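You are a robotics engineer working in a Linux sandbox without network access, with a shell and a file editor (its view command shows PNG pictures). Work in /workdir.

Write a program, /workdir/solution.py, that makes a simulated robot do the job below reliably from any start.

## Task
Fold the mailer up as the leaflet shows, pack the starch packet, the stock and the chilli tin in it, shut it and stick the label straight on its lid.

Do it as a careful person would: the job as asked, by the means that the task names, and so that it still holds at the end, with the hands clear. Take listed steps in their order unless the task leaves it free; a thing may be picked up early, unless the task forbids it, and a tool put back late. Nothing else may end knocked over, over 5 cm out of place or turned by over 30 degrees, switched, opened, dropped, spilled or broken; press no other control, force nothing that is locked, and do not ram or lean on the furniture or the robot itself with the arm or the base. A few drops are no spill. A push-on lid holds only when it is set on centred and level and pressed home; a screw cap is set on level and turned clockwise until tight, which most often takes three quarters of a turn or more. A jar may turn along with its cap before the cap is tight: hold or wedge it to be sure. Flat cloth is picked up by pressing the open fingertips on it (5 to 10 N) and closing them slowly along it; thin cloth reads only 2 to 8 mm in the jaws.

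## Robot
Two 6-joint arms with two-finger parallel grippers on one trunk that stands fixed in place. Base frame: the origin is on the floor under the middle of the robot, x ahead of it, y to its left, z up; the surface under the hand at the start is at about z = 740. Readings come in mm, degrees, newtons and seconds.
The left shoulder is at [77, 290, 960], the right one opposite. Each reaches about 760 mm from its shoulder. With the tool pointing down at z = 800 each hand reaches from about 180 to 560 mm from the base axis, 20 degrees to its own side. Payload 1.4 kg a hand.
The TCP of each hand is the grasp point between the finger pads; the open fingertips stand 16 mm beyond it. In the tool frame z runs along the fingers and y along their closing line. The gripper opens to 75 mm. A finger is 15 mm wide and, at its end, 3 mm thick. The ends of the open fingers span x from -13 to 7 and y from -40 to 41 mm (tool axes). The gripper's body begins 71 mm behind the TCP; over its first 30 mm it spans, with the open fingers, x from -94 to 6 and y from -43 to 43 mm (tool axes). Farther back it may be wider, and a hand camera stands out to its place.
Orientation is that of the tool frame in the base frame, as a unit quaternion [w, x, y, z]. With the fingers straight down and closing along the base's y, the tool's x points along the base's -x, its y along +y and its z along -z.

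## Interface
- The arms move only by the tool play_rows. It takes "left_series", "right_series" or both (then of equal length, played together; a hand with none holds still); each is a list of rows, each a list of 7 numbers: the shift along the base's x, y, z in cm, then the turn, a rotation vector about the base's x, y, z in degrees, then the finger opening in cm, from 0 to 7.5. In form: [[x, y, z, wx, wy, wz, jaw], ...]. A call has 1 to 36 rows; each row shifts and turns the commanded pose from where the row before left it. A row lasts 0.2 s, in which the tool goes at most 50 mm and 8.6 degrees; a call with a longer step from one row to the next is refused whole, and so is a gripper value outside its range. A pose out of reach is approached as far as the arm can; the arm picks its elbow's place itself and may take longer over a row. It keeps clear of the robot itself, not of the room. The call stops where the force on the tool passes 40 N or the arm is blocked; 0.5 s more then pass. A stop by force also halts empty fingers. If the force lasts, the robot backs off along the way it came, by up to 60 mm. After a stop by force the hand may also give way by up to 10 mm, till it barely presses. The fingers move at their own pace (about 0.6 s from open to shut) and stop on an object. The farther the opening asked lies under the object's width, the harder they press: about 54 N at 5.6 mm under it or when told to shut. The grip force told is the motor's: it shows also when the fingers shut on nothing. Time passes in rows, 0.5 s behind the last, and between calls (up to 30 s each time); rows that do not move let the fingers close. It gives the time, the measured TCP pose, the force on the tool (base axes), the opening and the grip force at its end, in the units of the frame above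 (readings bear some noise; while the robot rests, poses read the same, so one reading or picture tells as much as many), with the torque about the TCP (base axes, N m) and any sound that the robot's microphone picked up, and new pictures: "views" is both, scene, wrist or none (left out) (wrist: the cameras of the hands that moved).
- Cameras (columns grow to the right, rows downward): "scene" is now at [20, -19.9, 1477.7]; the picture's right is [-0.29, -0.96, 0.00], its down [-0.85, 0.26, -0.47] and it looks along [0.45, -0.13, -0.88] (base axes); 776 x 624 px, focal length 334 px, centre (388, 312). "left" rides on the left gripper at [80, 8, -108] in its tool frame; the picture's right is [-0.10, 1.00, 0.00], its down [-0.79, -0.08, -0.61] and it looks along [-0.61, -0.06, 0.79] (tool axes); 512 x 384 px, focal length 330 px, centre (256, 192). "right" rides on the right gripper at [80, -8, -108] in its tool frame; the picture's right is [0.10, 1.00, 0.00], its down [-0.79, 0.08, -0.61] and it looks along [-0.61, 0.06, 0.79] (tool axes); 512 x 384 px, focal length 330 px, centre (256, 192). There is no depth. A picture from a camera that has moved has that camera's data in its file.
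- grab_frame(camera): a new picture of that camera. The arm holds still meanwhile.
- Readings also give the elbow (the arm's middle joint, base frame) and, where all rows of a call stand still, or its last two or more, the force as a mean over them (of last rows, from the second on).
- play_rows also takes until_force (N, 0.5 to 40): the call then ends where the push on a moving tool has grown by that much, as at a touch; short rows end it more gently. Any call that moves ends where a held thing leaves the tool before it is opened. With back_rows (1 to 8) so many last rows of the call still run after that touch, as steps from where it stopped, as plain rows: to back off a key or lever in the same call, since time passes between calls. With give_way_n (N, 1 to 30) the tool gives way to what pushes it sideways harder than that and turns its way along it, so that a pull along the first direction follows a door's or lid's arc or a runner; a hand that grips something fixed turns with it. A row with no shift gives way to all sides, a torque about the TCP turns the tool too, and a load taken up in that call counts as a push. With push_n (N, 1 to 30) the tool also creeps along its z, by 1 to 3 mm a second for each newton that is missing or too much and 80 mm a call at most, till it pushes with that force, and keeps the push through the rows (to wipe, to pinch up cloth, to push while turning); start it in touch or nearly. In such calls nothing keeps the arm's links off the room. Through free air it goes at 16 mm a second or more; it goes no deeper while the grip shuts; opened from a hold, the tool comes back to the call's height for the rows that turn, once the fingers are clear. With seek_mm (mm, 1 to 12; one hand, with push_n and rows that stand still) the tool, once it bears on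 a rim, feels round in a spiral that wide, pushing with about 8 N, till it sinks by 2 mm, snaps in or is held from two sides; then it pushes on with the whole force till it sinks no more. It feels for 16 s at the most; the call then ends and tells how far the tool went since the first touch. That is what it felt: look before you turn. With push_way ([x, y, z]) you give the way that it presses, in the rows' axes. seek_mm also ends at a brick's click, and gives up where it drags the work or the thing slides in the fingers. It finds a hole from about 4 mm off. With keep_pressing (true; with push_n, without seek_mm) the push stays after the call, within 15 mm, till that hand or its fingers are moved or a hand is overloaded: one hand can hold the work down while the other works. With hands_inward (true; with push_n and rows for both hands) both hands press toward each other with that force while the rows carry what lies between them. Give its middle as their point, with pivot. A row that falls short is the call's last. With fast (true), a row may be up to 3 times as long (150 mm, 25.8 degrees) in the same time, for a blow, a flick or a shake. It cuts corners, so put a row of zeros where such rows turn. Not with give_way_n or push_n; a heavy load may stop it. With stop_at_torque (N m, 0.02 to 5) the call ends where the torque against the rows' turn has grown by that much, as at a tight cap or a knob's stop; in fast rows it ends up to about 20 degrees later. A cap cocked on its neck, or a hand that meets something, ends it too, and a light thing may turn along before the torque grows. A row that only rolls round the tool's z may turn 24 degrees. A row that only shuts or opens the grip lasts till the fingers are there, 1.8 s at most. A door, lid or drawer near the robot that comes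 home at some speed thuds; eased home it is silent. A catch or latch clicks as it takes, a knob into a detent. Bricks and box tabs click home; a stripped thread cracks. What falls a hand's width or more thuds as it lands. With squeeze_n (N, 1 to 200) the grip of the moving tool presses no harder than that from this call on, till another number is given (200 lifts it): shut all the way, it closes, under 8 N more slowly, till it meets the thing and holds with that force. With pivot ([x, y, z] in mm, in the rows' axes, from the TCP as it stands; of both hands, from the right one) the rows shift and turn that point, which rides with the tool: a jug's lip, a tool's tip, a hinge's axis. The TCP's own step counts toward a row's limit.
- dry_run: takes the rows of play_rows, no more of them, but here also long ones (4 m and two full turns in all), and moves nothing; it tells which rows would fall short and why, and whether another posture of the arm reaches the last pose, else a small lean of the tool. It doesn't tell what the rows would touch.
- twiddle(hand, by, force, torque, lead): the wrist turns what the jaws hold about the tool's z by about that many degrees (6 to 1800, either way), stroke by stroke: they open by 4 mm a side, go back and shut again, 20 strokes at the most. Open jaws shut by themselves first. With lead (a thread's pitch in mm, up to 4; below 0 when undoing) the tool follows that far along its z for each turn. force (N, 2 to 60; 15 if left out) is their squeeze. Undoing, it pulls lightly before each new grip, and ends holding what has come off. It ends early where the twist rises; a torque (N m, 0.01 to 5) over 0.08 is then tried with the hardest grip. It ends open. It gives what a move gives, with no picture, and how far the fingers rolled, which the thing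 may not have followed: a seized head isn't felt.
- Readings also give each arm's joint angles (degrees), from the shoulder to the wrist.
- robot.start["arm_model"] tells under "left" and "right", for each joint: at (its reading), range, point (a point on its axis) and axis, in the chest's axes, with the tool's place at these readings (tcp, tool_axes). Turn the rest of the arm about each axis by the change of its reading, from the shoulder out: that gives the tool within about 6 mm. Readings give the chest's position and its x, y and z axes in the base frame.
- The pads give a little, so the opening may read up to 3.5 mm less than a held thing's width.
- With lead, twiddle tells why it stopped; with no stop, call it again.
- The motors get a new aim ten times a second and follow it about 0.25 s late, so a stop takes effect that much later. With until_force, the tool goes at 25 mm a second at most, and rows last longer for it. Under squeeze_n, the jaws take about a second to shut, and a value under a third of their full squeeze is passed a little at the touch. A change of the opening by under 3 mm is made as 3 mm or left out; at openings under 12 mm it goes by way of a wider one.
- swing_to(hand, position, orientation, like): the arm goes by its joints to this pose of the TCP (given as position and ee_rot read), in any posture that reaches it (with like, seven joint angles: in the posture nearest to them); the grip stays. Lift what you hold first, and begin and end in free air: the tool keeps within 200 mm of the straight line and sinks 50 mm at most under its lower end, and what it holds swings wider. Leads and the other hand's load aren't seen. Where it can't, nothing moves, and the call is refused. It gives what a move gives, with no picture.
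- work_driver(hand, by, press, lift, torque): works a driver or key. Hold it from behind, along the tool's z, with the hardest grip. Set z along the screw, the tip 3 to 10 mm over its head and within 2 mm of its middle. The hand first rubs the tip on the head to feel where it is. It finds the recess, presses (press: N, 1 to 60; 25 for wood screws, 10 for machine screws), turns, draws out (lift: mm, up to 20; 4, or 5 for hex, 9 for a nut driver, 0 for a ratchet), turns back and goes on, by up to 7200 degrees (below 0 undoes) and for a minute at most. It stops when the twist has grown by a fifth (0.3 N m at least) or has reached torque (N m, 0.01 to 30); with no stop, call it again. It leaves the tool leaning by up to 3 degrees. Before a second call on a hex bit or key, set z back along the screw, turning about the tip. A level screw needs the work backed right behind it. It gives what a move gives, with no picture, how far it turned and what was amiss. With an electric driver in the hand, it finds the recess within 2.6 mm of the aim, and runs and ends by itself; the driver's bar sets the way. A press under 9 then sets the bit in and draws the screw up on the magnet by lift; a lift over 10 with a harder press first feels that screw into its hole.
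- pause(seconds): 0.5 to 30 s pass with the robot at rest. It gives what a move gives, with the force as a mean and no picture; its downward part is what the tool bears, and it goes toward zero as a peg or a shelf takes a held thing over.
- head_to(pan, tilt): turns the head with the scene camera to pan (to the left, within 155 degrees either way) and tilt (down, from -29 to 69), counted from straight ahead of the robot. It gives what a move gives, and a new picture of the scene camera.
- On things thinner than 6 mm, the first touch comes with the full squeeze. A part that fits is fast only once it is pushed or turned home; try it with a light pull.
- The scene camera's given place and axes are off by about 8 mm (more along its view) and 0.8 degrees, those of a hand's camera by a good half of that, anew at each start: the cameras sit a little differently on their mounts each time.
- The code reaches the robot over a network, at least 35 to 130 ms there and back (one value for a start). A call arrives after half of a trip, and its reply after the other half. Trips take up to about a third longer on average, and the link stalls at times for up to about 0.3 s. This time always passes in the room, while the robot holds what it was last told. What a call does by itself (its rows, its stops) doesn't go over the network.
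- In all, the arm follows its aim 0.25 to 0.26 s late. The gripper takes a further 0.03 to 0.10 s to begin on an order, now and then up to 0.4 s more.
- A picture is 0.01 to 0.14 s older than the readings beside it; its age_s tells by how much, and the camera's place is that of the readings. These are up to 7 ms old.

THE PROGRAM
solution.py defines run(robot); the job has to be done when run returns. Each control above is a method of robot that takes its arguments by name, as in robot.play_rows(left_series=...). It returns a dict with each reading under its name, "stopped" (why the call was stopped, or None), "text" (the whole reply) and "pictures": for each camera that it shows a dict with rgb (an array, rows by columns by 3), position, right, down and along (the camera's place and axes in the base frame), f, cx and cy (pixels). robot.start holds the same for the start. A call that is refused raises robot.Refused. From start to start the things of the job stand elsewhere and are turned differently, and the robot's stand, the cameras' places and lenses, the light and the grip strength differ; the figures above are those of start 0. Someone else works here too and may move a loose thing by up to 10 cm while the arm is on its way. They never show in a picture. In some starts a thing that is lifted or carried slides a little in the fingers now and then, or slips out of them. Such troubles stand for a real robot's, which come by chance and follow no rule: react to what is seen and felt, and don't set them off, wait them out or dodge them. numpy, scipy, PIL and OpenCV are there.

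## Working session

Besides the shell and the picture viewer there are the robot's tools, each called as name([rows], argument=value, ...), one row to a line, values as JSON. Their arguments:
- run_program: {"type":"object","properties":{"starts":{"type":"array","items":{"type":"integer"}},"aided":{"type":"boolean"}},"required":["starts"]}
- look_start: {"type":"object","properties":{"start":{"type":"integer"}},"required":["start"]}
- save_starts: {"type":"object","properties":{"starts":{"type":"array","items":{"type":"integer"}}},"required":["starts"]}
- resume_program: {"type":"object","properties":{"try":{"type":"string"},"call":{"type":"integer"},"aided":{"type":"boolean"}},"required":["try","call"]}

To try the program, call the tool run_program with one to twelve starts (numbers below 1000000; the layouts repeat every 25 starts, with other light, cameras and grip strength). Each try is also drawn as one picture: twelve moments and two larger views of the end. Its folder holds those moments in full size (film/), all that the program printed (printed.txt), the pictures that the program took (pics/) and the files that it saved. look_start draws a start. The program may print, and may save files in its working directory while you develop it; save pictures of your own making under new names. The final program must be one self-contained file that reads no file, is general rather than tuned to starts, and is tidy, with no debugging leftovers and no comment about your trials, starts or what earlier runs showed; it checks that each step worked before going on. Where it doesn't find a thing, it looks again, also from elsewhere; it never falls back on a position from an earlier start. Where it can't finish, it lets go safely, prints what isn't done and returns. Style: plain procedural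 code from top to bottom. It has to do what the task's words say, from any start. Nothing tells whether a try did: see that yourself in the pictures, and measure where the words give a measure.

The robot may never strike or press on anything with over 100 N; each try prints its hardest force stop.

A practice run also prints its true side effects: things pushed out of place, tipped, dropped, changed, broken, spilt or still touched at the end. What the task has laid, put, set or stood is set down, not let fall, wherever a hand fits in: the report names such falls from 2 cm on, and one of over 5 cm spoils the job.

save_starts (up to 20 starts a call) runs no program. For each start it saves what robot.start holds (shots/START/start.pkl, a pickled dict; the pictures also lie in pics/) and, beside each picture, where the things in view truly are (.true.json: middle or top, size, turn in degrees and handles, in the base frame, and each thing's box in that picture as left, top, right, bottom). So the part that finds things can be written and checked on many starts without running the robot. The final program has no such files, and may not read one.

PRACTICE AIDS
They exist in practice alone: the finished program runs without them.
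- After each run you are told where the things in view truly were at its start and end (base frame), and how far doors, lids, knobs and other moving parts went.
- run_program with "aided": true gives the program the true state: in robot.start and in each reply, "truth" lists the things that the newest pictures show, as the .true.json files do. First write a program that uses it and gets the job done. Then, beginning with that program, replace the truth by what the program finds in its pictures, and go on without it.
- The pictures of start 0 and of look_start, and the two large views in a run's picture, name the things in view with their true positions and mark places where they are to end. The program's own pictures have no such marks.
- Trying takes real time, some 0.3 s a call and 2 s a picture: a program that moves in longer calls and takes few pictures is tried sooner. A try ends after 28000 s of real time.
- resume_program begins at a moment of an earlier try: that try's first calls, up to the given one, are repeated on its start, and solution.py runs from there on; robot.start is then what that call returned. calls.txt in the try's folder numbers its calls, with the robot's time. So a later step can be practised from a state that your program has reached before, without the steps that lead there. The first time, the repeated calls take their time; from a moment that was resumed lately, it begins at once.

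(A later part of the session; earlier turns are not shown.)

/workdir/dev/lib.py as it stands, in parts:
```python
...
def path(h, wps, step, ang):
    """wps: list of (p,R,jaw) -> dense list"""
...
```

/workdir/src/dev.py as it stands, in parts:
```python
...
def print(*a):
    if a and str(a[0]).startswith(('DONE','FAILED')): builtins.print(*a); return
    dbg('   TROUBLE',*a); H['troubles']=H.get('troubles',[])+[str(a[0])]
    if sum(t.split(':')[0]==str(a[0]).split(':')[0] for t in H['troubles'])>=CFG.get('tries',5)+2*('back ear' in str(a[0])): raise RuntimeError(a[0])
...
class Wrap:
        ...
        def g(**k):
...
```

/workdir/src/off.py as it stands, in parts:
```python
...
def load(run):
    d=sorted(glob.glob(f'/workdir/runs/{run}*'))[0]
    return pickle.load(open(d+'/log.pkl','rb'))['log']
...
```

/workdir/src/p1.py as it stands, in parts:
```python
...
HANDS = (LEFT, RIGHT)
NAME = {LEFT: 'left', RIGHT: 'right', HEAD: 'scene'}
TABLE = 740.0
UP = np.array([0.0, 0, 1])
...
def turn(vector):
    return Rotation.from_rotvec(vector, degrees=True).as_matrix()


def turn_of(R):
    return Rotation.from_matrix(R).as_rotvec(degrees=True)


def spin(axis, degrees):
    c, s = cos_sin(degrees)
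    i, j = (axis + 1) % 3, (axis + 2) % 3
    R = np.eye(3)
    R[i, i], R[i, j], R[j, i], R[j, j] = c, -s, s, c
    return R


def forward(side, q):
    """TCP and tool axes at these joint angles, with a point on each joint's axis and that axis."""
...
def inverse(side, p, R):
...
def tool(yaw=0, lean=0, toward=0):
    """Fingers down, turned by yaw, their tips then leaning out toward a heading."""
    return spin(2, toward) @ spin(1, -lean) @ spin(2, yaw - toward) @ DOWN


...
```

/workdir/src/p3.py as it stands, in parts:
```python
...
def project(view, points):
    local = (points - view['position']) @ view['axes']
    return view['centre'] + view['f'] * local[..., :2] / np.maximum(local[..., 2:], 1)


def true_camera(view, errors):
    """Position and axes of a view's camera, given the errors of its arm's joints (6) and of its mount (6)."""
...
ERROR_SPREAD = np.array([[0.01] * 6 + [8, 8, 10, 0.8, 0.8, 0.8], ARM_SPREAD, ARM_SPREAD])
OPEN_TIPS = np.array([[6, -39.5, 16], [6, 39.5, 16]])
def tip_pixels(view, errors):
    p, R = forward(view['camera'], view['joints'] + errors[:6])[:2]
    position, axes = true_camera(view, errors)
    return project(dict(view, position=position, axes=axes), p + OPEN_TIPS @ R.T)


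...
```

```bash
cd /workdir && cat /tmp/c2.py; cat > /tmp/c3.py <<'E'
import sys; sys.path.insert(0,'/workdir/src')
from off import *
D=pickle.load(open('/tmp/sights.pkl','rb'))
seen={}
for e in D: seen[e['run'][-3:]]=e
for k,e in sorted(seen.items()):
    print(k,'head',e['head']-e['truth'],'est',e['est']-e['truth'],len(e['sights']),'H',e['errors'][0][6:],'L',e['errors'][1],'R',e['errors'][2][:6])
E
python3 /tmp/c3.py
```

```text
import sys; sys.path.insert(0,'/workdir/src')
from off import *
from multiprocessing import Pool
def job(d):
    P=pickle.load(open(d+'/log.pkl','rb'))
    if P['gauge'] is None: return None
    S.update(P['S']); S['errors']=np.zeros((3,12)); S['warm']=P['S']['warm']; S['random']=np.random.default_rng(0)
    L=[e for e in P['log'] if 'find_blank' in e['where'] or 'calibrate' in e['where']]
    k=max(i for i,e in enumerate(L) if 'find_blank' in e['where']); L=L[k:]
    class R:
        def head_to(s,**k): return L[0]['r']
    S['robot']=R(); scene=find_blank(); head=S['mailer'][[0,1,5]].copy()
    sights,tips=[sight_blank(scene,ERROR_SPREAD[HEAD,6:])],{s:[] for s in HANDS}; miss=[]
    for count,e in enumerate(L[1:]):
        S['reply']=e['r']
        for view in fresh_views():
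            sights.append(sight_blank(view,np.repeat([7,2] if count else [13,3],3)))
            if not sights[-1]: miss.append((count,view['camera']))
            px=fingertips(view)
            if px is not None: tips[view['camera']].append((view,px))
        sights=[s for s in sights if s]; solve_errors(sights,tips)
    for s in sights: s['view']=dict(s['view'],rgb=None)
    tips={k:[(dict(v,rgb=None),p) for v,p in t] for k,t in tips.items()}
    return dict(run=d[-12:],sights=sights,tips=tips,truth=P['gauge'][0],head=head,est=S['mailer'][[0,1,5]].copy(),errors=S['errors'],miss=miss)
with Pool(4) as p: out=[o for o in p.map(job,[d for d in sorted(glob.glob('/workdir/runs/08[023]_*')) if os.path.exists(d+'/log.pkl')]) if o]
pickle.dump(out,open('/tmp/sights.pkl','wb'))
for o in out: print(o['run'],'head',o['head']-o['truth'],'est',o['est']-o['truth'],o['errors'][0,6:],o['miss'])
100 head [-4.2  6.1 -0.3] est [-1.1  1.8 -0.1] 13 H [ 2.5 -4.8  1.6 -0.5 -0.3  0.2] L [-1.  -0.5  1.6 -0.8 -1.7  1.2 -4.2 -3.1  2.1  0.3  0.3 -0.1] R [ 0.2 -0.2  0.6 -0.7  0.5 -0.7]
101 head [-4.9 -1.5  0.1] est [ 6.4 -3.6  0.2] 13 H [ 11.5  -2.1 -14.7   0.1   0.2   0. ] L [-0.8 -1.2  1.4 -2.7 -2.4  0.6  1.6  2.1  0.9  0.1 -0.5  0.1] R [ 0.6 -0.8  0.9 -3.4  1.9 -4.7]
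102 head [ 5.7 -5.5 -0.1] est [0.1 2.4 0.3] 13 H [-6.3  4.3  6.1  0.3 -0.   0.5] L [-0.3 -0.2  0.7  0.4  1.2 -0.4 -0.1 -0.3 -1.4 -0.1  0.4 -0.3] R [ 0.4 -0.5  0.8 -1.2 -0.  -1.6]
103 head [-4.9  2.8  0.6] est [-7.1 -6.  -0.4] 13 H [-2.5 -2.1 -2.9 -0.5 -0.3 -1. ] L [ 0.4 -0.4  1.  -0.1 -0.3  2.4 -6.5 -3.6  1.7  0.1 -0.5  0.3] R [-0.5 -0.2  1.2  0.7  0.8 -2.9]
104 head [-8.3  1.1  0.4] est [-4.6 -8.7 -1.6] 13 H [  7.4   1.9 -13.   -0.2   0.   -1.9] L [ 2.1 -1.4  2.2 -4.4  1.   0.3 -1.6 -1.9  1.8  0.2 -0.3 -0.6] R [-2.7 -0.5  1.5  0.9 -2.7 -1.9]
105 head [8.7 6.5 0. ] est [ 0.9 17.6  1.3] 13 H [-10.6   2.1   1.6  -0.5  -0.2   1.2] L [-1.8 -0.2  0.8  2.7  1.4 -0.2 -7.3 -3.8  9.7  0.1 -0.2 -0. ] R [ 1.4 -0.6  0.7 -2.6 -1.6  2.1]
108 head [7.5 5.4 0.7] est [-6.4 -4.  -0.7] 13 H [-13.4  -2.5   2.5  -0.7  -0.   -1.3] L [ 1.1 -0.8  1.6 -1.2  1.5  1.6  3.   6.8 -4.8  0.1 -0.   0. ] R [-0.7 -0.6  1.5  1.   0.7  1.6]
109 head [-5.8  8.5  0.1] est [-0.1  5.7  1. ] 13 H [ 5.7 -6.9  4.   0.  -0.2  0.9] L [-1.7 -0.5  1.2  0.3 -0.8  1.4 -8.1 -2.2  7.3  0.2 -0.4  0.1] R [ 0.3 -0.9  1.3 -2.2 -1.1  1.3]
111 head [  9.2 -10.5  -0.2] est [-5.7  0.9  0.1] 13 H [-14.8   8.5   2.4  -0.3   0.6   0.4] L [ 1.  -0.8  1.7 -0.4  3.1 -0.4 -4.1  1.8  2.6 -0.2 -0.1 -0.4] R [ 0.1 -1.   1.9 -0.8  0.1 -0.4]
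112 head [ 4.7 -8.5 -0.3] est [-14.5   1.8   1.4] 13 H [-15.5   0.6  -8.9  -0.    0.7   1.6] L [-0.3  0.3  0.9  2.6  1.5  0.5 -1.8  3.9  3.2  0.  -0.1  0.3] R [ 0.7 -0.6  1.3  1.   0.  -2.6]
113 head [-10.8   2.5  -0.3] est [-0.8 -0.9 -0.3] 13 H [ 9.3 -2.5 -5.  -0.3 -0.2  0. ] L [-0.4  0.3  0.3 -0.2 -0.5 -0.4 -7.3  2.9  6.5  0.   0.1 -0.2] R [-0.3  0.1  0.7 -0.6  0.4  1.8]
114 head [ 5.5 -1.9 -0.4] est [ 0.5 -3.5 -0. ] 13 H [-4.9 -4.1 17.3 -0.4 -0.4  0.4] L [-0.5 -0.8  1.4 -2.1 -2.   1.5 -5.3 -1.7 -3.3  0.3 -0.4 -0.3] R [-0.5 -0.2  0.9 -0.7  0.4 -2.5]
116 head [ 9.7 -9.7 -0.6] est [ 1.8 -1.9 -0.5] 13 H [-7.9  6.2  0.4  0.8 -0.2  0.2] L [ 0.3 -0.8  1.2 -1.3  0.8  1.7  5.2 -1.6 -3.7 -0.3  0.  -0.2] R [-0.8 -0.2  0.7 -1.  -1.  -1.9]
119 head [ 4.1 -1.5  0.3] est [  2.5 -14.1  -3.2] 11 H [-2.4  8.4  7.1  0.1 -0.6 -3.4] L [ 2.7 -1.2  1.3 -5.1  1.   2.5 -2.4 -1.4 -3.9 -0.  -0.1 -0.2] R [-2.3  0.2  0.6  2.1  1.4  0. ]
120 head [-4.1 -0.9 -0.2] est [ 2.5 -8.5 -1.8] 13 H [ 5.5 -0.4  5.1  0.2 -0.4 -1.6] L [ 1.4 -1.1  1.4 -4.  -0.5  0.5  0.1  4.6  6.  -0.  -0.3 -0.2] R [-1.4 -0.5  1.2 -0.   1.1 -1.2]
121 head [-5.8 -7.1 -0.2] est [-6.  -0.1  0.2] 13 H [ 0.1  4.4  0.7  0.1 -0.6  0.4] L [-0.8 -0.8  1.7 -0.2 -1.5 -1.5  5.6  3.6  1.3  0.1 -0.3 -0.1] R [-0.1 -1.   2.  -1.4 -0.3 -0.1]
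123 head [11.1  1.9  0.2] est [-12.6   1.4   1. ] 13 H [-21.2  -4.6   3.7   0.    0.5   0.8] L [-1.1 -0.8  2.   1.2 -2.  -4.8 -1.3  8.4  3.3  0.4  0.3 -0.2] R [ 0.  -1.   2.4 -0.2 -0.5 -1.4]
124 head [10.   1.2  0.6] est [-1.6  3.7  0.7] 13 H [-11.4   1.4  10.9  -0.2   0.4   0.1] L [-1.  -0.7  1.3  0.2 -0.2  0.6 -4.  -1.9  1.6  0.5 -0.1  0.3] R [ 0.6 -0.8  1.5 -2.7  0.1 -0.2]
```

```bash
cd /workdir && cat > /tmp/c4.py <<'E'
import sys; sys.path.insert(0,'/workdir/src')
from off import *
D=pickle.load(open('/tmp/sights.pkl','rb'))
seen={}
for e in D: seen[e['run'][-3:]]=e
def solve(e,spread,mean=np.zeros((3,12)),fix=None,w=1,nf=30,wh=1):
    sights,tips=e['sights'],e['tips']
    def misses(values,detail=False):
        errors, origin, axes = mean+values[3:].reshape(3, 12) * spread, np.array([*values[:2], TABLE]), spin(2, values[2])
        rows = [values[3:] / 3]; tw=[]
        for sight in sights:
            position, R = true_camera(sight['view'], errors[sight['view']['camera']])
            twist = np.append(origin + axes @ sight['pivot'] - position - R @ sight['arm'], turn_of(axes @ sight['axes'] @ R.T))
            rows.append(sight['weights'] @ twist / 3*(w if sight['view']['camera'] else wh)); tw.append(twist)
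        for seen in tips.values():
            if seen:
                view = seen[0][0]
                rows.append((tip_pixels(view, errors[view['camera']]) - np.median([pixels for _, pixels in seen], 0)).ravel() / 4)
        if fix is not None: rows.append((values[:3]-fix)*[1,1,10])
        return tw if detail else np.concatenate(rows)
    f=least_squares(misses, np.append(e['head'], np.zeros(36)), loss='soft_l1', max_nfev=nf)
    return f.x[:3],mean+f.x[3:].reshape(3,12)*spread,misses(f.x,True),f.cost
if __name__=='__main__':
    E=[];TW=[]
    for k,e in sorted(seen.items()):
        x,err,tw,c=solve(e,ERROR_SPREAD,fix=e['truth']); c0=solve(e,ERROR_SPREAD)[3]
        print(k,f'{c:.1f} {c0:.1f}',err[0,6:],err[1,:9],err[2,:9]); E.append(err)
        if len(tw)==13: TW.append(tw)
    E=np.array(E); np.set_printoptions(precision=2)
    for i in range(3): print('mean',E[:,i].mean(0)); print('std ',E[:,i].std(0))
    TW=np.array(TW)
    for i in range(13): print(i,TW[:,i].mean(0),TW[:,i].std(0))
E
time python3 /tmp/c4.py
```

```text
100 4.8 4.6 [ 3.3 -6.5  1.5 -0.5 -0.3  0.3] [-0.9 -0.3  1.3 -0.7 -1.7  1.3 -4.2 -3.2  2.2] [-0.  -0.   0.3 -0.5  0.5 -0.9  4.4 -0.4 -6.7]
101 8.0 5.6 [  5.8   1.4 -14.6   0.1   0.2  -0.1] [-1.  -2.1  2.8 -2.9 -2.3  0.2  2.2  2.3 -0.6] [ 1.3 -1.4  1.8 -3.7  1.8 -4.  -1.4  0.5  5.1]
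102 6.1 6.0 [-6.1  4.2  6.1  0.3 -0.   0.2] [-0.   0.1  0.2  0.5  1.2 -0.5 -0.2 -0.3 -1.2] [ 0.1 -0.8  1.1 -1.3  0.  -1.6  1.1  1.1 -0.7]
103 8.2 5.5 [ 3.9  0.7 -3.1 -0.5 -0.3 -0.6] [-0.6  0.2  0.2  0.3 -0.2  2.1 -6.6 -3.2  2.2] [-0.2  1.3 -1.   1.2  0.8 -2.9  4.6  1.8  2. ]
104 13.4 10.7 [  9.1   1.  -13.2  -0.2   0.   -0.4] [ 1.1 -2.1  3.4 -4.9  1.   0.4 -1.8 -2.5  0.8] [-1.4  1.2 -0.9  1.6 -2.8 -2.  -2.7 -5.7  3.6]
105 9.2 4.5 [-8.  -4.8  1.5 -0.5 -0.2 -0. ] [-0.2  1.9 -2.4  3.4  1.5  0.2 -7.9 -3.8 10.2] [-0.8 -1.1  1.7 -2.8 -1.4  1.2  1.7  0.6  0.9]
108 10.7 8.5 [-7.9 -1.9  2.3 -0.7 -0.  -0.7] [ 0.2 -0.5  1.2 -1.   1.6  1.4  3.   7.  -4.5] [-0.4  0.7 -0.3  1.3  0.7  1.3  3.5 -1.7 -0.9]
109 8.9 7.4 [ 5.3 -7.1  4.   0.  -0.2 -0.2] [-0.9  0.3  0.2  0.5 -0.7  1.3 -8.3 -2.1  8.2] [-0.4 -1.8  2.5 -2.6 -1.2  1.4 -1.9 -0.2  0.2]
111 9.4 8.0 [-9.5  8.3  2.2 -0.3  0.6  0.2] [ 0.7 -0.   0.7 -0.2  3.1 -0.6 -4.3  2.   3.1] [-0.2 -0.3  0.8 -0.5  0.1 -0.4  2.4  0.2  3.6]
112 13.4 6.3 [-4.4  5.8 -9.7  0.   0.6  0.3] [-0.1  3.2 -3.2  3.9  1.7 -0.3 -3.   4.   5.9] [-0.3  0.5 -0.1  1.2  0.1 -2.3  0.6  2.2  3.6]
113 7.2 6.9 [10.7 -3.5 -5.1 -0.3 -0.2  0.3] [-0.5  0.2  0.4 -0.2 -0.5 -0.2 -7.4  2.8  6.5] [-0.3  0.4  0.3 -0.5  0.4  1.6 -0.7 -0.1  5.5]
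114 6.3 6.0 [-5.3 -1.4 17.3 -0.4 -0.4  0.4] [-1.  -0.9  1.5 -2.1 -2.   1.2 -5.1 -1.5 -3.6] [-0.2  0.   0.5 -0.7  0.4 -2.3  0.8 -0.8 -3.6]
116 7.1 6.6 [-10.1   5.6   0.5   0.7  -0.2   0.6] [ 0.2 -1.3  2.1 -1.6  0.8  2.   5.4 -1.9 -4.2] [-0.4 -0.2  0.7 -1.  -1.  -1.9 -0.2 -1.   5.7]
119 13.6 4.9 [-4.4  3.3  7.   0.1 -0.6 -0.3] [ 0.7 -3.9  5.2 -6.5  1.   3.3 -1.4 -1.8 -6.3] [-0.3  1.9 -1.9  2.8  1.6 -0.7  0.1 -4.2  2.7]
120 11.1 7.4 [ 3.6  0.3  5.2  0.1 -0.4  0.2] [-0.1 -2.9  3.9 -4.7 -0.5  0.8  0.8  4.5  3.9] [ 0.1  0.6 -0.3  0.3  1.1 -1.3  7.3  2.9 -4.9]
121 8.9 7.3 [ 5.1  5.1  0.5  0.1 -0.6  0.3] [-1.1  0.1  0.5  0.1 -1.5 -1.6  5.3  3.7  2.3] [-0.5 -0.3  1.1 -1.1 -0.2 -0.2  2.3 -2.5  5.3]
123 14.3 8.4 [-11.7  -1.3   3.3   0.1   0.5  -0.1] [-0.8  1.5 -1.3  2.1 -2.  -5.2 -2.6  8.2  6.1] [-1.  -0.1  1.2  0.1 -0.5 -1.4 -4.4 -5.2  3.5]
124 5.8 5.1 [-9.9  1.6 10.9 -0.2  0.4 -0.5] [-0.6  0.1  0.3  0.5 -0.2  0.4 -4.1 -1.7  2.2] [-0.  -1.1  1.9 -2.8  0.1 -0.1 -0.8  4.8  3.6]
mean [-0.   -0.    0.   -0.    0.    0.   -1.69  0.6   0.92 -0.11 -0.07 -0.01]
std  [0.   0.   0.   0.   0.   0.   7.19 4.24 7.73 0.35 0.37 0.37]
mean [-0.28 -0.36  0.94 -0.76  0.02  0.34 -2.23  0.69  1.84  0.12 -0.11 -0.06]
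std  [0.63 1.66 2.03 2.65 1.51 1.75 4.16 3.6  4.48 0.24 0.29 0.32]
mean [-0.28 -0.03  0.53 -0.5   0.03 -0.92  0.93 -0.43  1.58 -0.2  -0.16 -0.19]
std  [0.54 0.96 1.11 1.69 1.08 1.56 2.79 2.64 3.58 0.21 0.18 0.22]
0 [-0.11  0.15 -0.13 -0.01 -0.01 -0.  ] [0.38 0.62 0.26 0.04 0.03 0.02]
1 [-1.69 -0.34  2.31  0.15  0.19  0.28] [1.9  1.68 1.44 0.27 0.21 0.22]
2 [-1.27 -0.39  0.61  0.02 -0.04 -0.15] [1.14 1.08 1.84 0.25 0.23 0.22]
3 [-1.01  3.91 -2.49 -0.65 -0.85 -0.83] [1.27 2.58 1.51 0.73 0.33 0.4 ]
4 [-0.02 -2.37 -1.19  0.29 -0.37  0.37] [1.13 1.86 0.67 0.6  0.26 0.27]
5 [-0.48 -1.24 -0.08 -0.12  0.2  -0.26] [1.42 1.85 1.11 0.18 0.32 0.25]
6 [-0.22  1.1   0.32  0.09  0.22  0.23] [1.3  1.47 1.62 0.21 0.28 0.3 ]
7 [ 0.3   3.01  0.77 -0.16  0.29  0.43] [1.09 2.4  0.9  0.21 0.21 0.27]
8 [ 0.68 -2.5   1.05  0.07  0.24 -0.21] [1.7  1.16 0.84 0.15 0.25 0.15]
9 [ 1.57  0.46 -2.06 -0.25 -0.3  -0.08] [1.63 3.56 1.59 0.3  0.22 0.23]
10 [ 0.62 -0.22 -1.04  0.05 -0.21  0.04] [1.46 2.1  1.61 0.24 0.13 0.15]
11 [ 0.3  -0.86 -0.24 -0.03 -0.16 -0.26] [0.92 0.71 1.61 0.14 0.28 0.19]
12 [ 0.51  1.06 -0.69  0.03 -0.2   0.22] [0.83 0.6  2.02 0.15 0.3  0.16]
real	2m59.062s
user	2m51.965s
sys	0m0.053s
```

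```bash
cd /workdir && cat > /tmp/c5.py <<'E'
import sys; sys.path.insert(0,'/workdir/src')
from off import *
D=pickle.load(open('/tmp/sights.pkl','rb'))
seen={}
for e in D: seen[e['run'][-3:]]=e
# params: 0:6 joints, 6:9 mount t, 9:12 mount r, 12:15 tool r, 15:18 tool t, 18:21 base r, 21:24 base t, 24:30 orientation-only joint offsets
def hand(view,x):
    p1,R1=forward(view['camera'],view['joints']+x[:6])[:2]
    R1=forward(view['camera'],view['joints']+x[:6]+x[24:30])[1]
    return p1+R1@x[15:18]+x[21:24], turn(x[18:21])@R1@turn(x[12:15])
def cam(view,x):
    position,axes=view['told']; p0,R0=forward(view['camera'],view['joints'])[:2]; p1,R1=hand(view,x)
    return p1+R1@(R0.T@(position-p0)+x[6:9]), R1@turn(x[9:12])@R0.T@axes
def res(e,side,x,place):
    origin,axes=np.array([*place[:2],TABLE]),spin(2,place[2]); rows=[]; raw=[]
    for s in e['sights']:
        if s['view']['camera']!=side: continue
        position,R=cam(s['view'],x); tw=np.append(origin+axes@s['pivot']-position-R@s['arm'],turn_of(axes@s['axes']@R.T)); rows.append(s['weights']@tw); raw.append(tw)
    t=e['tips'][side]
    if t:
        v=t[0][0]; p,R=hand(v,x); position,A=cam(v,x)
        rows.append((project(dict(v,position=position,axes=A),p+OPEN_TIPS@R.T)-np.median([q for _,q in t],0)).ravel()/1.33)
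    return np.concatenate(rows),np.array(raw)
if __name__=='__main__':
    L=[]
    for k,e in sorted(seen.items()):
        for side in HANDS:
            x=np.zeros(33); f=lambda x:res(e,side,x[:30],e['truth']+x[30:])[0]
            r=f(x); J=np.array([(f(x+.01*d)-r)/.01 for d in np.eye(33)]).T
            L.append(dict(k=k,side=side,r=r,J=J,raw=res(e,side,x,e['truth'])[1]))
    pickle.dump(L,open('/tmp/lin.pkl','wb'))
    for l in L:
        if l['k'] in('119','112','104'): print(l['k'],l['side']); print(l['raw'])
E
time python3 /tmp/c5.py; cat > /tmp/c6.py <<'E'
import pickle,numpy as np
from scipy.optimize import minimize
np.set_printoptions(precision=2,suppress=True,linewidth=200)
L=pickle.load(open('/tmp/lin.pkl','rb'))
def nll(sp,noise=1):
    t=0
    for l in L:
        C=(l['J']*sp**2)@l['J'].T+noise**2*np.eye(len(l['r'])); t+=.5*(l['r']@np.linalg.solve(C,l['r'])+np.linalg.slogdet(C)[1])
    return t
def fit(name,idx):
    def sp(v):
        s=np.zeros(33); s[30:]=[.5,.5,.3]; s[idx]=np.exp(v[:-1]); return s
    f=minimize(lambda v:nll(sp(v),np.exp(v[-1])),np.zeros(len(idx)+1),method='L-BFGS-B',options=dict(maxiter=40))
    print(name,round(f.fun,1),dict(zip(idx,np.exp(f.x[:-1]).round(2).tolist())),np.exp(f.x[-1]).round(2))
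r=lambda a,b:list(range(a,b))
fit('joints',r(0,12)); fit('tool r',r(0,15)); fit('base r',r(0,12)+r(18,21)); fit('ori joints',r(0,12)+r(24,30)); fit('all',r(0,30))
E
OMP_NUM_THREADS=1 python3 /tmp/c6.py
```

```text
104 1
[[ -2.  -11.3   3.9  -1.1  -3.2   0.9]
 [  3.8  -4.5  -1.6  -0.4  -3.7   0.5]
 [  0.2  -5.2   2.   -0.9  -3.6   0.4]
 [ -3.3  -2.8   2.3  -0.7  -2.8   0.8]
 [ -5.   -7.3  -0.5  -3.3  -3.2   0.3]
 [  2.3  -7.6  -5.5  -1.2  -4.7   0.2]]
104 -1
[[-1.4 -8.7 -4.3  2.1  2.   0.8]
 [-5.8 -2.7 -4.7  2.3  1.3  1.2]
 [ 2.9 -2.8 -2.7  2.7 -0.3  0.8]
 [ 8.1  1.2  2.7  2.9  0.5 -0.2]
 [ 6.9 -2.1 -9.1  0.4  2.8  1.9]
 [ 1.6 -5.4 -6.   2.8  1.1  1.4]]
112 1
[[  3.9  12.5  -6.7   2.3   3.1  -0.6]
 [  0.   15.6 -16.5   0.5   2.4  -1.5]
 [  9.6  -1.8 -14.4   0.5   3.9  -0.5]
 [  4.8  -0.9  -7.    1.3   3.9  -0.6]
 [ 11.3   9.7  -9.3   3.    2.5  -0.3]
 [  5.8   6.5  -9.3   1.7   3.5  -1.2]]
112 -1
[[-0.9 -4.2 -3.2 -0.9  1.5  1.8]
 [-3.7 -5.9 -8.1  0.1 -0.   2.3]
 [-1.8  3.2 -5.5 -1.2  0.1  0.9]
 [-0.1 -2.5 -6.4 -0.   0.3  1.4]
 [ 2.8 -5.6 -7.3 -2.9  0.7  1.4]
 [-2.9 -0.5 -3.2 -1.   1.1  1.7]]
119 1
[[  0.1  -6.7   7.9  -1.6  -5.    3.4]
 [  1.2   1.5   4.3  -0.5  -5.4   2.5]
 [ -4.7   2.3   8.6   0.4  -2.9   2.6]
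 [ -5.7   2.4   3.    0.6  -3.    2.7]
 [-11.  -11.2   8.   -3.9  -5.2   3.3]
 [  0.3  -3.6   4.4   0.2  -4.9   3.3]]
119 -1
[[  3.4 -14.5 -12.9  -1.9   0.2   0.7]
 [  6.2  -1.9 -12.3  -1.6   2.6   0.4]
 [  4.2  -6.   -7.5  -1.8   2.1   0.6]
 [ 10.7 -12.6  -1.3  -3.2   1.1   0.9]]
joints 2150.6 {0: 0.68, 1: 1.15, 2: 1.52, 3: 2.13, 4: 1.32, 5: 1.72, 6: 3.93, 7: 3.16, 8: 4.42, 9: 0.18, 10: 0.24, 11: 0.02} 1.64
tool r 2150.2 {0: 0.68, 1: 1.15, 2: 1.52, 3: 2.14, 4: 1.33, 5: 1.68, 6: 3.95, 7: 3.2, 8: 4.41, 9: 0.11, 10: 0.23, 11: 0.04, 12: 0.14, 13: 0.09, 14: 0.37} 1.63
base r 2138.2 {0: 0.72, 1: 0.43, 2: 0.52, 3: 1.08, 4: 1.3, 5: 1.73, 6: 3.97, 7: 3.17, 8: 4.62, 9: 0.13, 10: 0.25, 11: 0.01, 18: 0.42, 19: 1.1, 20: 0.49} 1.66
ori joints 2042.4 {0: 0.65, 1: 0.03, 2: 0.47, 3: 0.36, 4: 1.23, 5: 1.66, 6: 4.01, 7: 3.19, 8: 4.71, 9: 0.14, 10: 0.15, 11: 0.05, 24: 0.25, 25: 1.05, 26: 1.05, 27: 1.05, 28: 0.55, 29: 0.68} 1.6
all 1936.1 {0: 0.29, 1: 0.02, 2: 0.15, 3: 1.68, 4: 1.32, 5: 1.76, 6: 3.94, 7: 3.18, 8: 3.89, 9: 0.12, 10: 0.18, 11: 0.07, 12: 0.07, 13: 0.09, 14: 0.16, 15: 0.78, 16: 0.68, 17: 1.76, 18: 0.03, 19: 0.37, 20: 0.06, 21: 6.66, 22: 4.12, 23: 2.06, 24: 0.06, 25: 0.43, 26: 0.43, 27: 0.43, 28: 0.11, 29: 0.16} 1.38
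real	0m10.909s
user	0m6.997s
sys	0m0.197s
```

```bash
cd /workdir && cat > /tmp/c7.py <<'E'
import pickle,numpy as np
np.set_printoptions(precision=1,suppress=True,linewidth=220)
L=pickle.load(open('/tmp/lin.pkl','rb'))
sp=np.zeros(33); sp[:12]=[.3,.2,.3,1.7,1.3,1.8,4,3.2,4,.2,.2,.1]; sp[21:24]=[7,5,3]; sp[30:]=[.5,.5,.3]
X=[]
for l in L:
    C=(l['J']*sp**2)@l['J'].T+1.4**2*np.eye(len(l['r'])); x=-(sp**2*l['J']).T@np.linalg.solve(C,l['r']); X.append(x)
    print(l['k'],l['side'],x[:6],x[6:9],x[21:24], np.sqrt(((l['r']+l['J']@x)**2).mean()).round(2))
X=np.array(X); s=np.array([l['side'] for l in L])
np.set_printoptions(precision=2)
for side in (1,-1):
    A=np.c_[X[s==side][:,3:6],np.ones((s==side).sum())]; B=X[s==side][:,[0,1,2,6,7,8,21,22,23]]
    co=np.linalg.lstsq(A,B,rcond=None)[0]; print(co); print('res',(B-A@co).std(0),'raw',B.std(0),'mean',X[s==side][:,:6].mean(0))
E
python3 /tmp/c7.py
```

```text
100 1 [-0.3  0.   0.2  0.1 -1.7  1.9] [-3.6 -3.2  2. ] [ 1.7  4.9 -3.4] 1.03
100 -1 [ 0.2 -0.   0.1 -0.3  0.4 -0.7] [ 3.8  0.1 -6.1] [-1.2 -2.5 -0.7] 0.83
101 1 [-0.2 -0.2  0.1 -2.3 -2.4  0.8] [1.3 1.6 1. ] [-8.7  9.  -0.2] 1.3
101 -1 [ 0.3 -0.2 -0.1 -3.   1.8 -4.4] [-1.7  0.3  5.7] [-10.6   3.   -0.3] 0.89
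102 1 [ 0.1 -0.   0.   0.9  1.2 -0.1] [ 0.4 -0.  -1.5] [ 0.9  0.9 -2. ] 1.34
102 -1 [ 0.1 -0.1  0.  -0.8 -0.1 -1.4] [ 1.   1.8 -0.3] [-4.1 -1.8 -0.9] 1.02
103 1 [ 0.  -0.1 -0.   0.5 -0.3  2.3] [-6.9 -4.4  1.2] [ 1.7  5.  -2.8] 1.21
103 -1 [ 0.1  0.   0.2  1.3  0.7 -2.6] [4.4 1.8 0.9] [ 6.8  0.7 -2.8] 0.88
104 1 [ 0.4 -0.2  0.1 -3.6  0.9  1. ] [-2.6 -0.8  0.6] [-13.4   1.8  -2.3] 2.34
104 -1 [-0.4 -0.1  0.2  1.7 -2.8 -1.3] [-1.9 -5.2  1.9] [ 8.3 -6.1 -3.1] 0.96
105 1 [-0.2  0.   0.2  3.   1.5  0.1] [-7.3 -3.8  9.5] [10.2 -5.3 -1.3] 0.99
105 -1 [-0.  -0.1 -0.  -2.3 -1.7  1.5] [0.3 2.2 2.2] [-6.2 -7.4 -0.1] 0.99
108 1 [ 0.2 -0.1  0.2 -0.5  1.4  1.5] [ 3.1  6.1 -4.3] [-2.2  2.5 -1.5] 1.38
108 -1 [ 0.1 -0.1  0.2  1.7  0.6  2. ] [ 4.  -1.2 -2.2] [ 6.2 -1.7 -2.5] 1.49
109 1 [-0.1 -0.1  0.1  0.9 -0.9  1.9] [-8.6 -2.8  7.2] [ 3.1  5.1 -2.6] 1.26
109 -1 [-0.  -0.1  0.  -1.8 -1.2  1.8] [-1.9 -0.   1.3] [-7.6 -6.8 -1. ] 1.0
111 1 [ 0.4 -0.1  0.2  0.5  3.  -0.4] [-3.9  2.6  2.3] [-0.3 -0.7 -2.6] 1.62
111 -1 [-0.  -0.2  0.2  0.3  0.1 -0.6] [3.3 1.1 2.7] [ 0.9 -0.8 -3. ] 1.32
112 1 [0.4 0.1 0.2 3.4 1.5 0. ] [-1.9  3.4  3.1] [16.   2.  -3.4] 1.19
112 -1 [-0.1 -0.   0.1  1.5  0.  -2.1] [0.9 2.  2.9] [ 3.9  0.2 -1.8] 1.16
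113 1 [-0.1  0.   0.   0.3 -0.5  0.3] [-7.4  3.4  6.2] [ 0.   2.5 -3.1] 1.38
113 -1 [ 0.1  0.1  0.1 -0.1  0.3  1.7] [-1.3  1.2  5.4] [ 1.9 -3.6 -2.5] 1.03
114 1 [-0.1 -0.2 -0.  -1.4 -2.2  2.2] [-5.6 -1.7 -3.3] [-4.4  7.3 -2. ] 1.3
114 -1 [ 0.   0.   0.  -0.3  0.3 -2.4] [ 0.7  0.2 -3.8] [-0.4 -1.8 -2.3] 0.83
116 1 [ 0.1 -0.1  0.1 -0.8  1.   2. ] [ 5.1 -1.  -3.4] [-7.3  3.1 -1.3] 1.5
116 -1 [-0.  -0.   0.1 -0.6 -1.2 -1.5] [-0.7 -0.8  5.8] [-1.6 -2.8 -1.1] 0.9
119 1 [-0.  -0.3 -0.1 -4.7  0.9  2.9] [-2.4 -1.3 -3.4] [-20.8  -0.4   0.8] 0.92
119 -1 [ 0.3  0.1  0.3  2.5  1.3 -0.5] [ 0.5 -3.   1.3] [11.7 -1.4 -1.3] 1.15
120 1 [-0.  -0.2  0.  -3.5 -0.5  0.9] [0.  4.7 6.1] [-14.2   4.7  -0.9] 1.39
120 -1 [ 0.2 -0.1  0.2  0.6  1.1 -1.2] [ 7.   2.5 -5.7] [ 3.3  0.3 -1.9] 1.24
121 1 [-0.1 -0.1  0.1  0.6 -1.6 -0.9] [5.6 3.2 1. ] [ 2.9  5.8 -2.9] 1.56
121 -1 [ 0.1 -0.   0.2 -0.5 -0.3 -0.1] [ 2.9 -1.2  4.9] [ 1.3 -4.4 -2.2] 1.03
123 1 [ 0.  -0.1  0.2  2.3 -2.2 -4.2] [-1.1  7.9  3.9] [11.2  5.1 -3.3] 1.5
123 -1 [-0.2 -0.   0.3  0.8 -0.4 -1.1] [-4.1 -4.7  2.8] [ 3.6 -5.  -3.4] 1.28
124 1 [-0.1 -0.1  0.1  0.8 -0.3  0.6] [-3.5 -3.   1.1] [ 2.8  3.4 -2.4] 1.32
124 -1 [ 0.1 -0.1  0.2 -2.1  0.  -0.3] [-0.9  5.8  3.9] [-5.4 -2.8 -0.9] 0.87
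[[-0.02  0.04  0.02 -0.82 -0.67  0.62  4.08 -0.12 -0.34]
 [ 0.1   0.    0.01  0.27  0.27 -0.24 -0.59 -1.72  0.13]
 [-0.04  0.02 -0.02 -1.08 -1.92 -0.41 -0.2   0.2   0.05]
 [ 0.06 -0.1   0.12 -1.55  1.84  2.03 -0.3   2.86 -2.16]]
res [0.13 0.04 0.06 3.73 2.45 3.37 1.32 1.77 0.78] raw [0.2  0.09 0.09 4.09 3.52 3.82 9.   3.19 1.11] mean [ 0.02 -0.09  0.1  -0.19 -0.07  0.7 ]
[[-0.03  0.02  0.05  0.48 -0.88 -0.61  3.73  0.18 -0.45]
 [ 0.14  0.01 -0.    1.11  0.91 -0.75  0.01  1.63  0.15]
 [ 0.02  0.    0.01  0.26  0.24 -0.24  0.14 -0.72  0.03]
 [ 0.06 -0.04  0.13  1.19  0.33  1.04  1.06 -2.9  -1.77]]
res [0.07 0.06 0.06 2.38 2.06 3.34 1.33 0.98 0.71] raw [0.16 0.07 0.1  2.76 2.58 3.56 5.72 2.65 0.99] mean [ 0.04 -0.05  0.12 -0.1  -0.06 -0.74]
```

```bash
cd /workdir && ls shots | tr '\n' ' '; python3 - <<'E'
import pickle,glob,numpy as np
np.set_printoptions(precision=1,suppress=True,linewidth=220)
for f in sorted(glob.glob('/workdir/shots/*/start.pkl'))[:8]:
    d=pickle.load(open(f,'rb')); print(f[15:-10],d['left_position'],d['left_joint angles'],d['right_position'],d['chest position'])
E
```

```text
0 [305.2, 132.2, 1008.6] [29.9, 13.9, 0.0, 82.5, 83.5, 89.5, 29.7] [279.8, -181.1, 1007.9] [0.0, -0.1, 959.9]
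1 [304.9, 320.6, 1007.4] [-4.2, 4.1, 0.0, 94.1, 81.9, 89.6, -4.8] [395.4, -298.5, 884.3] [0.0, -0.0, 960.0]
10 [238.1, 488.7, 1005.2] [-40.1, 4.2, 0.0, 94.5, 81.0, 90.5, -39.8] [255.1, -97.6, 1007.7] [0.1, 0.1, 960.1]
11 [249.6, 108.6, 1032.7] [39.2, 7.3, 0.0, 84.8, 87.5, 89.6, 39.0] [305.0, -143.3, 1011.4] [-0.1, 0.0, 960.1]
12 [275.8, 283.2, 1008.2] [3.5, -2.9, 0.0, 100.9, 81.3, 89.6, 3.5] [398.4, -303.1, 884.4] [-0.1, -0.2, 960.1]
13 [292.4, 388.3, 1007.9] [-17.4, 4.0, 0.0, 94.1, 81.8, 90.4, -18.0] [397.3, -302.4, 884.4] [-0.1, 0.0, 960.0]
14 [304.7, 311.7, 1008.0] [-2.2, 3.8, 0.0, 94.3, 81.8, 90.2, -2.3] [397.6, -302.7, 884.4] [0.2, -0.1, 960.0]
15 [183.9, 527.2, 1008.0] [-53.2, 2.0, 0.0, 96.2, 81.3, 90.5, -53.2] [273.3, -25.7, 1008.6] [-0.1, 0.0, 960.0]
```

save_starts(starts=[100,101,102,103,104,105,108,109,111,112,113,114,116,119,120,121,123,124])

```text
shots/100: start.pkl, pics/000_scene.true.json, pics/000_right.true.json, pics/000_left.true.json
shots/101: start.pkl, pics/000_scene.true.json, pics/000_right.true.json, pics/000_left.true.json
shots/102: start.pkl, pics/000_scene.true.json, pics/000_right.true.json, pics/000_left.true.json
shots/103: start.pkl, pics/000_scene.true.json, pics/000_right.true.json, pics/000_left.true.json
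shots/104: start.pkl, pics/000_scene.true.json, pics/000_right.true.json, pics/000_left.true.json
shots/105: start.pkl, pics/000_scene.true.json, pics/000_right.true.json, pics/000_left.true.json
shots/108: start.pkl, pics/000_scene.true.json, pics/000_right.true.json, pics/000_left.true.json
shots/109: start.pkl, pics/000_scene.true.json, pics/000_right.true.json, pics/000_left.true.json
shots/111: start.pkl, pics/000_scene.true.json, pics/000_right.true.json, pics/000_left.true.json
shots/112: start.pkl, pics/000_scene.true.json, pics/000_right.true.json, pics/000_left.true.json
shots/113: start.pkl, pics/000_scene.true.json, pics/000_right.true.json, pics/000_left.true.json
shots/114: start.pkl, pics/000_scene.true.json, pics/000_right.true.json, pics/000_left.true.json
shots/116: start.pkl, pics/000_scene.true.json, pics/000_right.true.json, pics/000_left.true.json
shots/119: start.pkl, pics/000_scene.true.json, pics/000_right.true.json, pics/000_left.true.json
shots/120: start.pkl, pics/000_scene.true.json, pics/000_right.true.json, pics/000_left.true.json
shots/121: start.pkl, pics/000_scene.true.json, pics/000_right.true.json, pics/000_left.true.json
shots/123: start.pkl, pics/000_scene.true.json, pics/000_right.true.json, pics/000_left.true.json
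shots/124: start.pkl, pics/000_scene.true.json, pics/000_right.true.json, pics/000_left.true.json
```

```bash
cd /workdir && cat > /tmp/c8.py <<'E'
import sys; sys.path.insert(0,'/workdir/src')
from off import *
L=pickle.load(open('/tmp/lin.pkl','rb'))
D=pickle.load(open('/tmp/sights.pkl','rb')); seen={e['run'][-3:]:e for e in D}
from scipy.optimize import minimize
np.set_printoptions(precision=2)
def jac(side,q):
    p,R,P,A=forward(side,q); return np.radians(np.cross(A,p-P)).T
def tie(l,mode):
    side=l['side']
    if mode=='start':
        d=pickle.load(open(f"/workdir/shots/{l['k']}/start.pkl",'rb')); w,x,y,z=d[NAME[side]+'_ee_rot']
        q=inverse(side,np.array(d[NAME[side]+'_position']),Rotation.from_quat([x,y,z,w]).as_matrix())
    else: q=inverse(side,np.array([mode[0],side*mode[1],mode[2]]),tool(mode[3]*side if len(mode)>3 else 0))
    J=l['J'].copy(); J[:,:6]-=J[:,21:24]@jac(side,q); return J
def nll(Js,sp,noise):
    t=0
    for l,J in zip(L,Js):
        C=(J*sp**2)@J.T+noise**2*np.eye(len(l['r'])); t+=.5*(l['r']@np.linalg.solve(C,l['r'])+np.linalg.slogdet(C)[1])
    return t
def fit(mode,idx):
    Js=[tie(l,mode) for l in L]
    def sp(v):
        s=np.zeros(33); s[30:]=[.5,.5,.3]; s[idx]=np.exp(v[:-1]); return s
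    f=minimize(lambda v:nll(Js,sp(v),np.exp(v[-1])),np.zeros(len(idx)+1),method='L-BFGS-B',options=dict(maxiter=40))
    print(mode,round(f.fun,1),np.exp(f.x))
r=lambda a,b:list(range(a,b))
if __name__=='__main__':
  for mode in ('start',(400,300,885),(300,150,1000),(400,150,850),(400,0,850),(400,300,885,-30)): fit(mode,r(0,12)+r(21,24))
E
python3 /tmp/c8.py
```

```text
start 1919.6 [0.36 0.84 0.24 1.82 1.34 1.79 3.94 3.21 4.09 0.14 0.19 0.07 3.02 4.73 2.53 1.41]
(400, 300, 885) 1855.8 [0.38 1.09 0.49 1.85 1.33 1.79 3.95 3.21 4.04 0.15 0.19 0.21 0.66 1.9  1.68 1.39]
(300, 150, 1000) 1909.3 [0.31 0.51 0.01 1.92 1.34 1.79 3.92 3.19 4.07 0.14 0.2  0.02 1.98 5.02 2.32 1.43]
(400, 150, 850) 1865.9 [0.32 1.05 0.4  1.9  1.34 1.78 3.94 3.21 4.06 0.15 0.18 0.08 0.82 4.04 1.36 1.39]
(400, 0, 850) 1893.2 [0.44 0.85 0.21 1.99 1.35 1.76 3.93 3.19 4.05 0.15 0.2  0.12 1.76 5.82 0.95 1.4 ]
(400, 300, 885, -30) 1863.4 [0.37 1.05 0.46 1.88 1.33 1.78 3.93 3.22 4.05 0.15 0.19 0.28 0.95 2.14 1.83 1.39]
```

```bash
cd /workdir && cat > /tmp/c9.py <<'E'
import sys; sys.path.insert(0,'/workdir/src'); sys.path.insert(0,'/tmp')
from c8 import *
import c5
def torque(side,q):
    p,R,P,A=forward(side,q)
    ms=[(1,1.0,(P[1]+P[2])/2),(2,0.8,(P[2]+P[3])/2),(3,.4,P[4]),(5,.9,p+R@[-30,0,-110])]
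    return np.array([sum(m*9.81*A[i]@np.cross((c-P[i])/1000,-UP) for j,m,c in ms if j>=i) for i in range(6)])
rows=[]
for l in L:
    e=seen[l['k']]; side=l['side']; J=tie(l,(400,300,885)); V=[s['view'] for s in e['sights'] if s['view']['camera']==side]
    T=np.array([torque(side,v['joints']) for v in V]); F={}
    prev=[inverse(side,np.array([290,395*side,990.]),tool(0,10))]+[v['joints'] for v in V]; dq=np.sign(np.diff(prev,axis=0))
    def feat(i,vals): 
        f=np.zeros(len(l['r'])); f[:6*len(V)]=l['J'][:6*len(V),i]*np.repeat(vals,6); return f
    for i in range(1,6): F[f'sag{i+1}']=feat(i,T[:,i])
    for i in range(1,6): F[f'play{i+1}']=feat(i,np.tanh(T[:,i]/.05))
    for i in range(6): F[f'dir{i+1}']=feat(i,dq[:,i])
    for i,n in ((21,'tx'),(22,'ty'),(23,'tz')): F[n]=J[:,i]*(side if n=='ty' else 1)
    for i in range(6): F[f'm{i+1}']=J[:,i]
    for i in range(6): F[f'c{i}']=J[:,6+i]*(side if i in(1,3,5) else 1)
    rows.append((l['r'],J,F))
    if l['k']=='100' and side==1: print(T)
def gls(names,sp,noise,show=False):
    H=np.eye(len(names))*1e-2; g=np.zeros(len(names)); t=0
    for r,J,F in rows:
        C=(J*sp**2)@J.T+noise**2*np.eye(len(r)); Ci=np.linalg.inv(C); X=np.array([F[n] for n in names]).reshape(len(names),len(r)).T
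        H+=X.T@Ci@X; g+=X.T@Ci@r; t+=.5*(r@Ci@r+np.linalg.slogdet(C)[1])
    b=-np.linalg.solve(H,g); t+=.5*g@b
    if show: print('   ',{n:f'{v:.2f}±{s:.2f}' for n,v,s in zip(names,b,np.sqrt(np.diag(np.linalg.inv(H))))})
    return t
def fit2(names):
    idx=r(0,12)+r(21,24)
    def sp(v):
        s=np.zeros(33); s[30:]=[.5,.5,.3]; s[idx]=np.exp(v[:-1]); return s
    f=minimize(lambda v:gls(names,sp(v),np.exp(v[-1])),np.log([.4,.5,.4,1.8,1.3,1.8,4,3,4,.2,.2,.2,.6,1,1,1.3]),method='L-BFGS-B',options=dict(maxiter=15))
    print(round(f.fun,1),np.exp(f.x)); gls(names,sp(f.x),np.exp(f.x[-1]),True)
allf=list(rows[0][2])
for pre in (('t',),('sag','t'),('play','t'),('dir','t'),('sag','play','dir','t','m','c')): fit2([n for n in allf if n.startswith(pre)])
E
time python3 /tmp/c9.py
```

```text
[[ 0.    7.71  4.29  0.1   0.02  0.  ]
 [ 0.    6.19  4.04  0.2   0.16 -0.01]
 [ 0.    4.99  3.97  0.89  0.23 -0.09]
 [ 0.    6.04  4.28  0.51  0.21  0.  ]
 [ 0.    5.58  3.75  0.32 -0.31  0.07]
 [ 0.    6.54  4.11  0.23  0.11 -0.02]]
1815.5 [0.35 0.79 0.35 1.87 1.34 1.78 3.99 3.2  4.05 0.14 0.19 0.21 0.66 0.73 0.5  1.4 ]
    {'tx': '-0.11±0.28', 'ty': '1.92±0.21', 'tz': '-1.70±0.20'}
1782.4 [0.39 0.14 0.1  1.99 1.34 1.77 4.   3.23 4.02 0.14 0.21 0.24 0.8  0.89 0.35 1.38]
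    {'sag2': '-0.09±0.01', 'sag3': '0.11±0.04', 'sag4': '-0.29±0.09', 'sag5': '-0.49±0.12', 'sag6': '-0.74±0.53', 'tx': '1.63±0.82', 'ty': '1.86±0.26', 'tz': '-3.63±0.45'}
1767.9 [0.37 0.08 0.1  1.98 1.32 1.77 4.03 3.25 4.05 0.15 0.21 0.24 0.71 0.79 0.36 1.36]
    {'play2': '-0.97±0.10', 'play3': '0.51±0.12', 'play4': '0.06±0.04', 'play5': '-0.06±0.03', 'play6': '-0.02±0.04', 'tx': '1.53±0.71', 'ty': '1.51±0.25', 'tz': '-5.30±0.50'}
1699.5 [0.35 0.66 0.14 1.89 1.32 1.78 4.11 3.24 4.26 0.23 0.19 0.32 0.81 0.98 0.4  1.25]
    {'dir1': '-0.20±0.02', 'dir2': '-0.01±0.02', 'dir3': '-0.01±0.02', 'dir4': '-0.04±0.02', 'dir5': '-0.08±0.02', 'dir6': '-0.23±0.03', 'tx': '-0.38±0.28', 'ty': '2.61±0.23', 'tz': '-1.92±0.19'}
1609.1 [0.3  0.09 0.13 1.98 1.34 1.77 3.93 3.31 3.88 0.17 0.18 0.36 0.71 1.09 0.32 1.18]
    {'sag2': '0.15±0.03', 'sag3': '-0.02±0.08', 'sag4': '0.21±0.14', 'sag5': '-0.99±0.24', 'sag6': '13.82±2.97', 'play2': '-0.57±2.32', 'play3': '0.05±2.10', 'play4': '0.10±0.04', 'play5': '0.10±0.06', 'play6': '-1.26±0.24', 'dir1': '-0.24±0.02', 'dir2': '-0.04±0.02', 'dir3': '0.04±0.03', 'dir4': '-0.00±0.03', 'dir5': '-0.18±0.03', 'dir6': '-0.26±0.03', 'tx': '0.03±9.42', 'ty': '2.31±0.29', 'tz': '-0.12±9.59', 'm1': '0.18±0.08', 'm2': '-1.22±2.31', 'm3': '-0.19±2.09', 'm4': '0.66±0.38', 'm5': '0.10±0.23', 'm6': '0.45±0.32', 'c0': '-1.19±0.67', 'c1': '1.13±0.59', 'c2': '1.60±0.67', 'c3': '0.27±0.04', 'c4': '-0.09±0.05', 'c5': '0.33±0.13'}
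real	0m10.899s
user	0m8.804s
sys	0m0.162s
```

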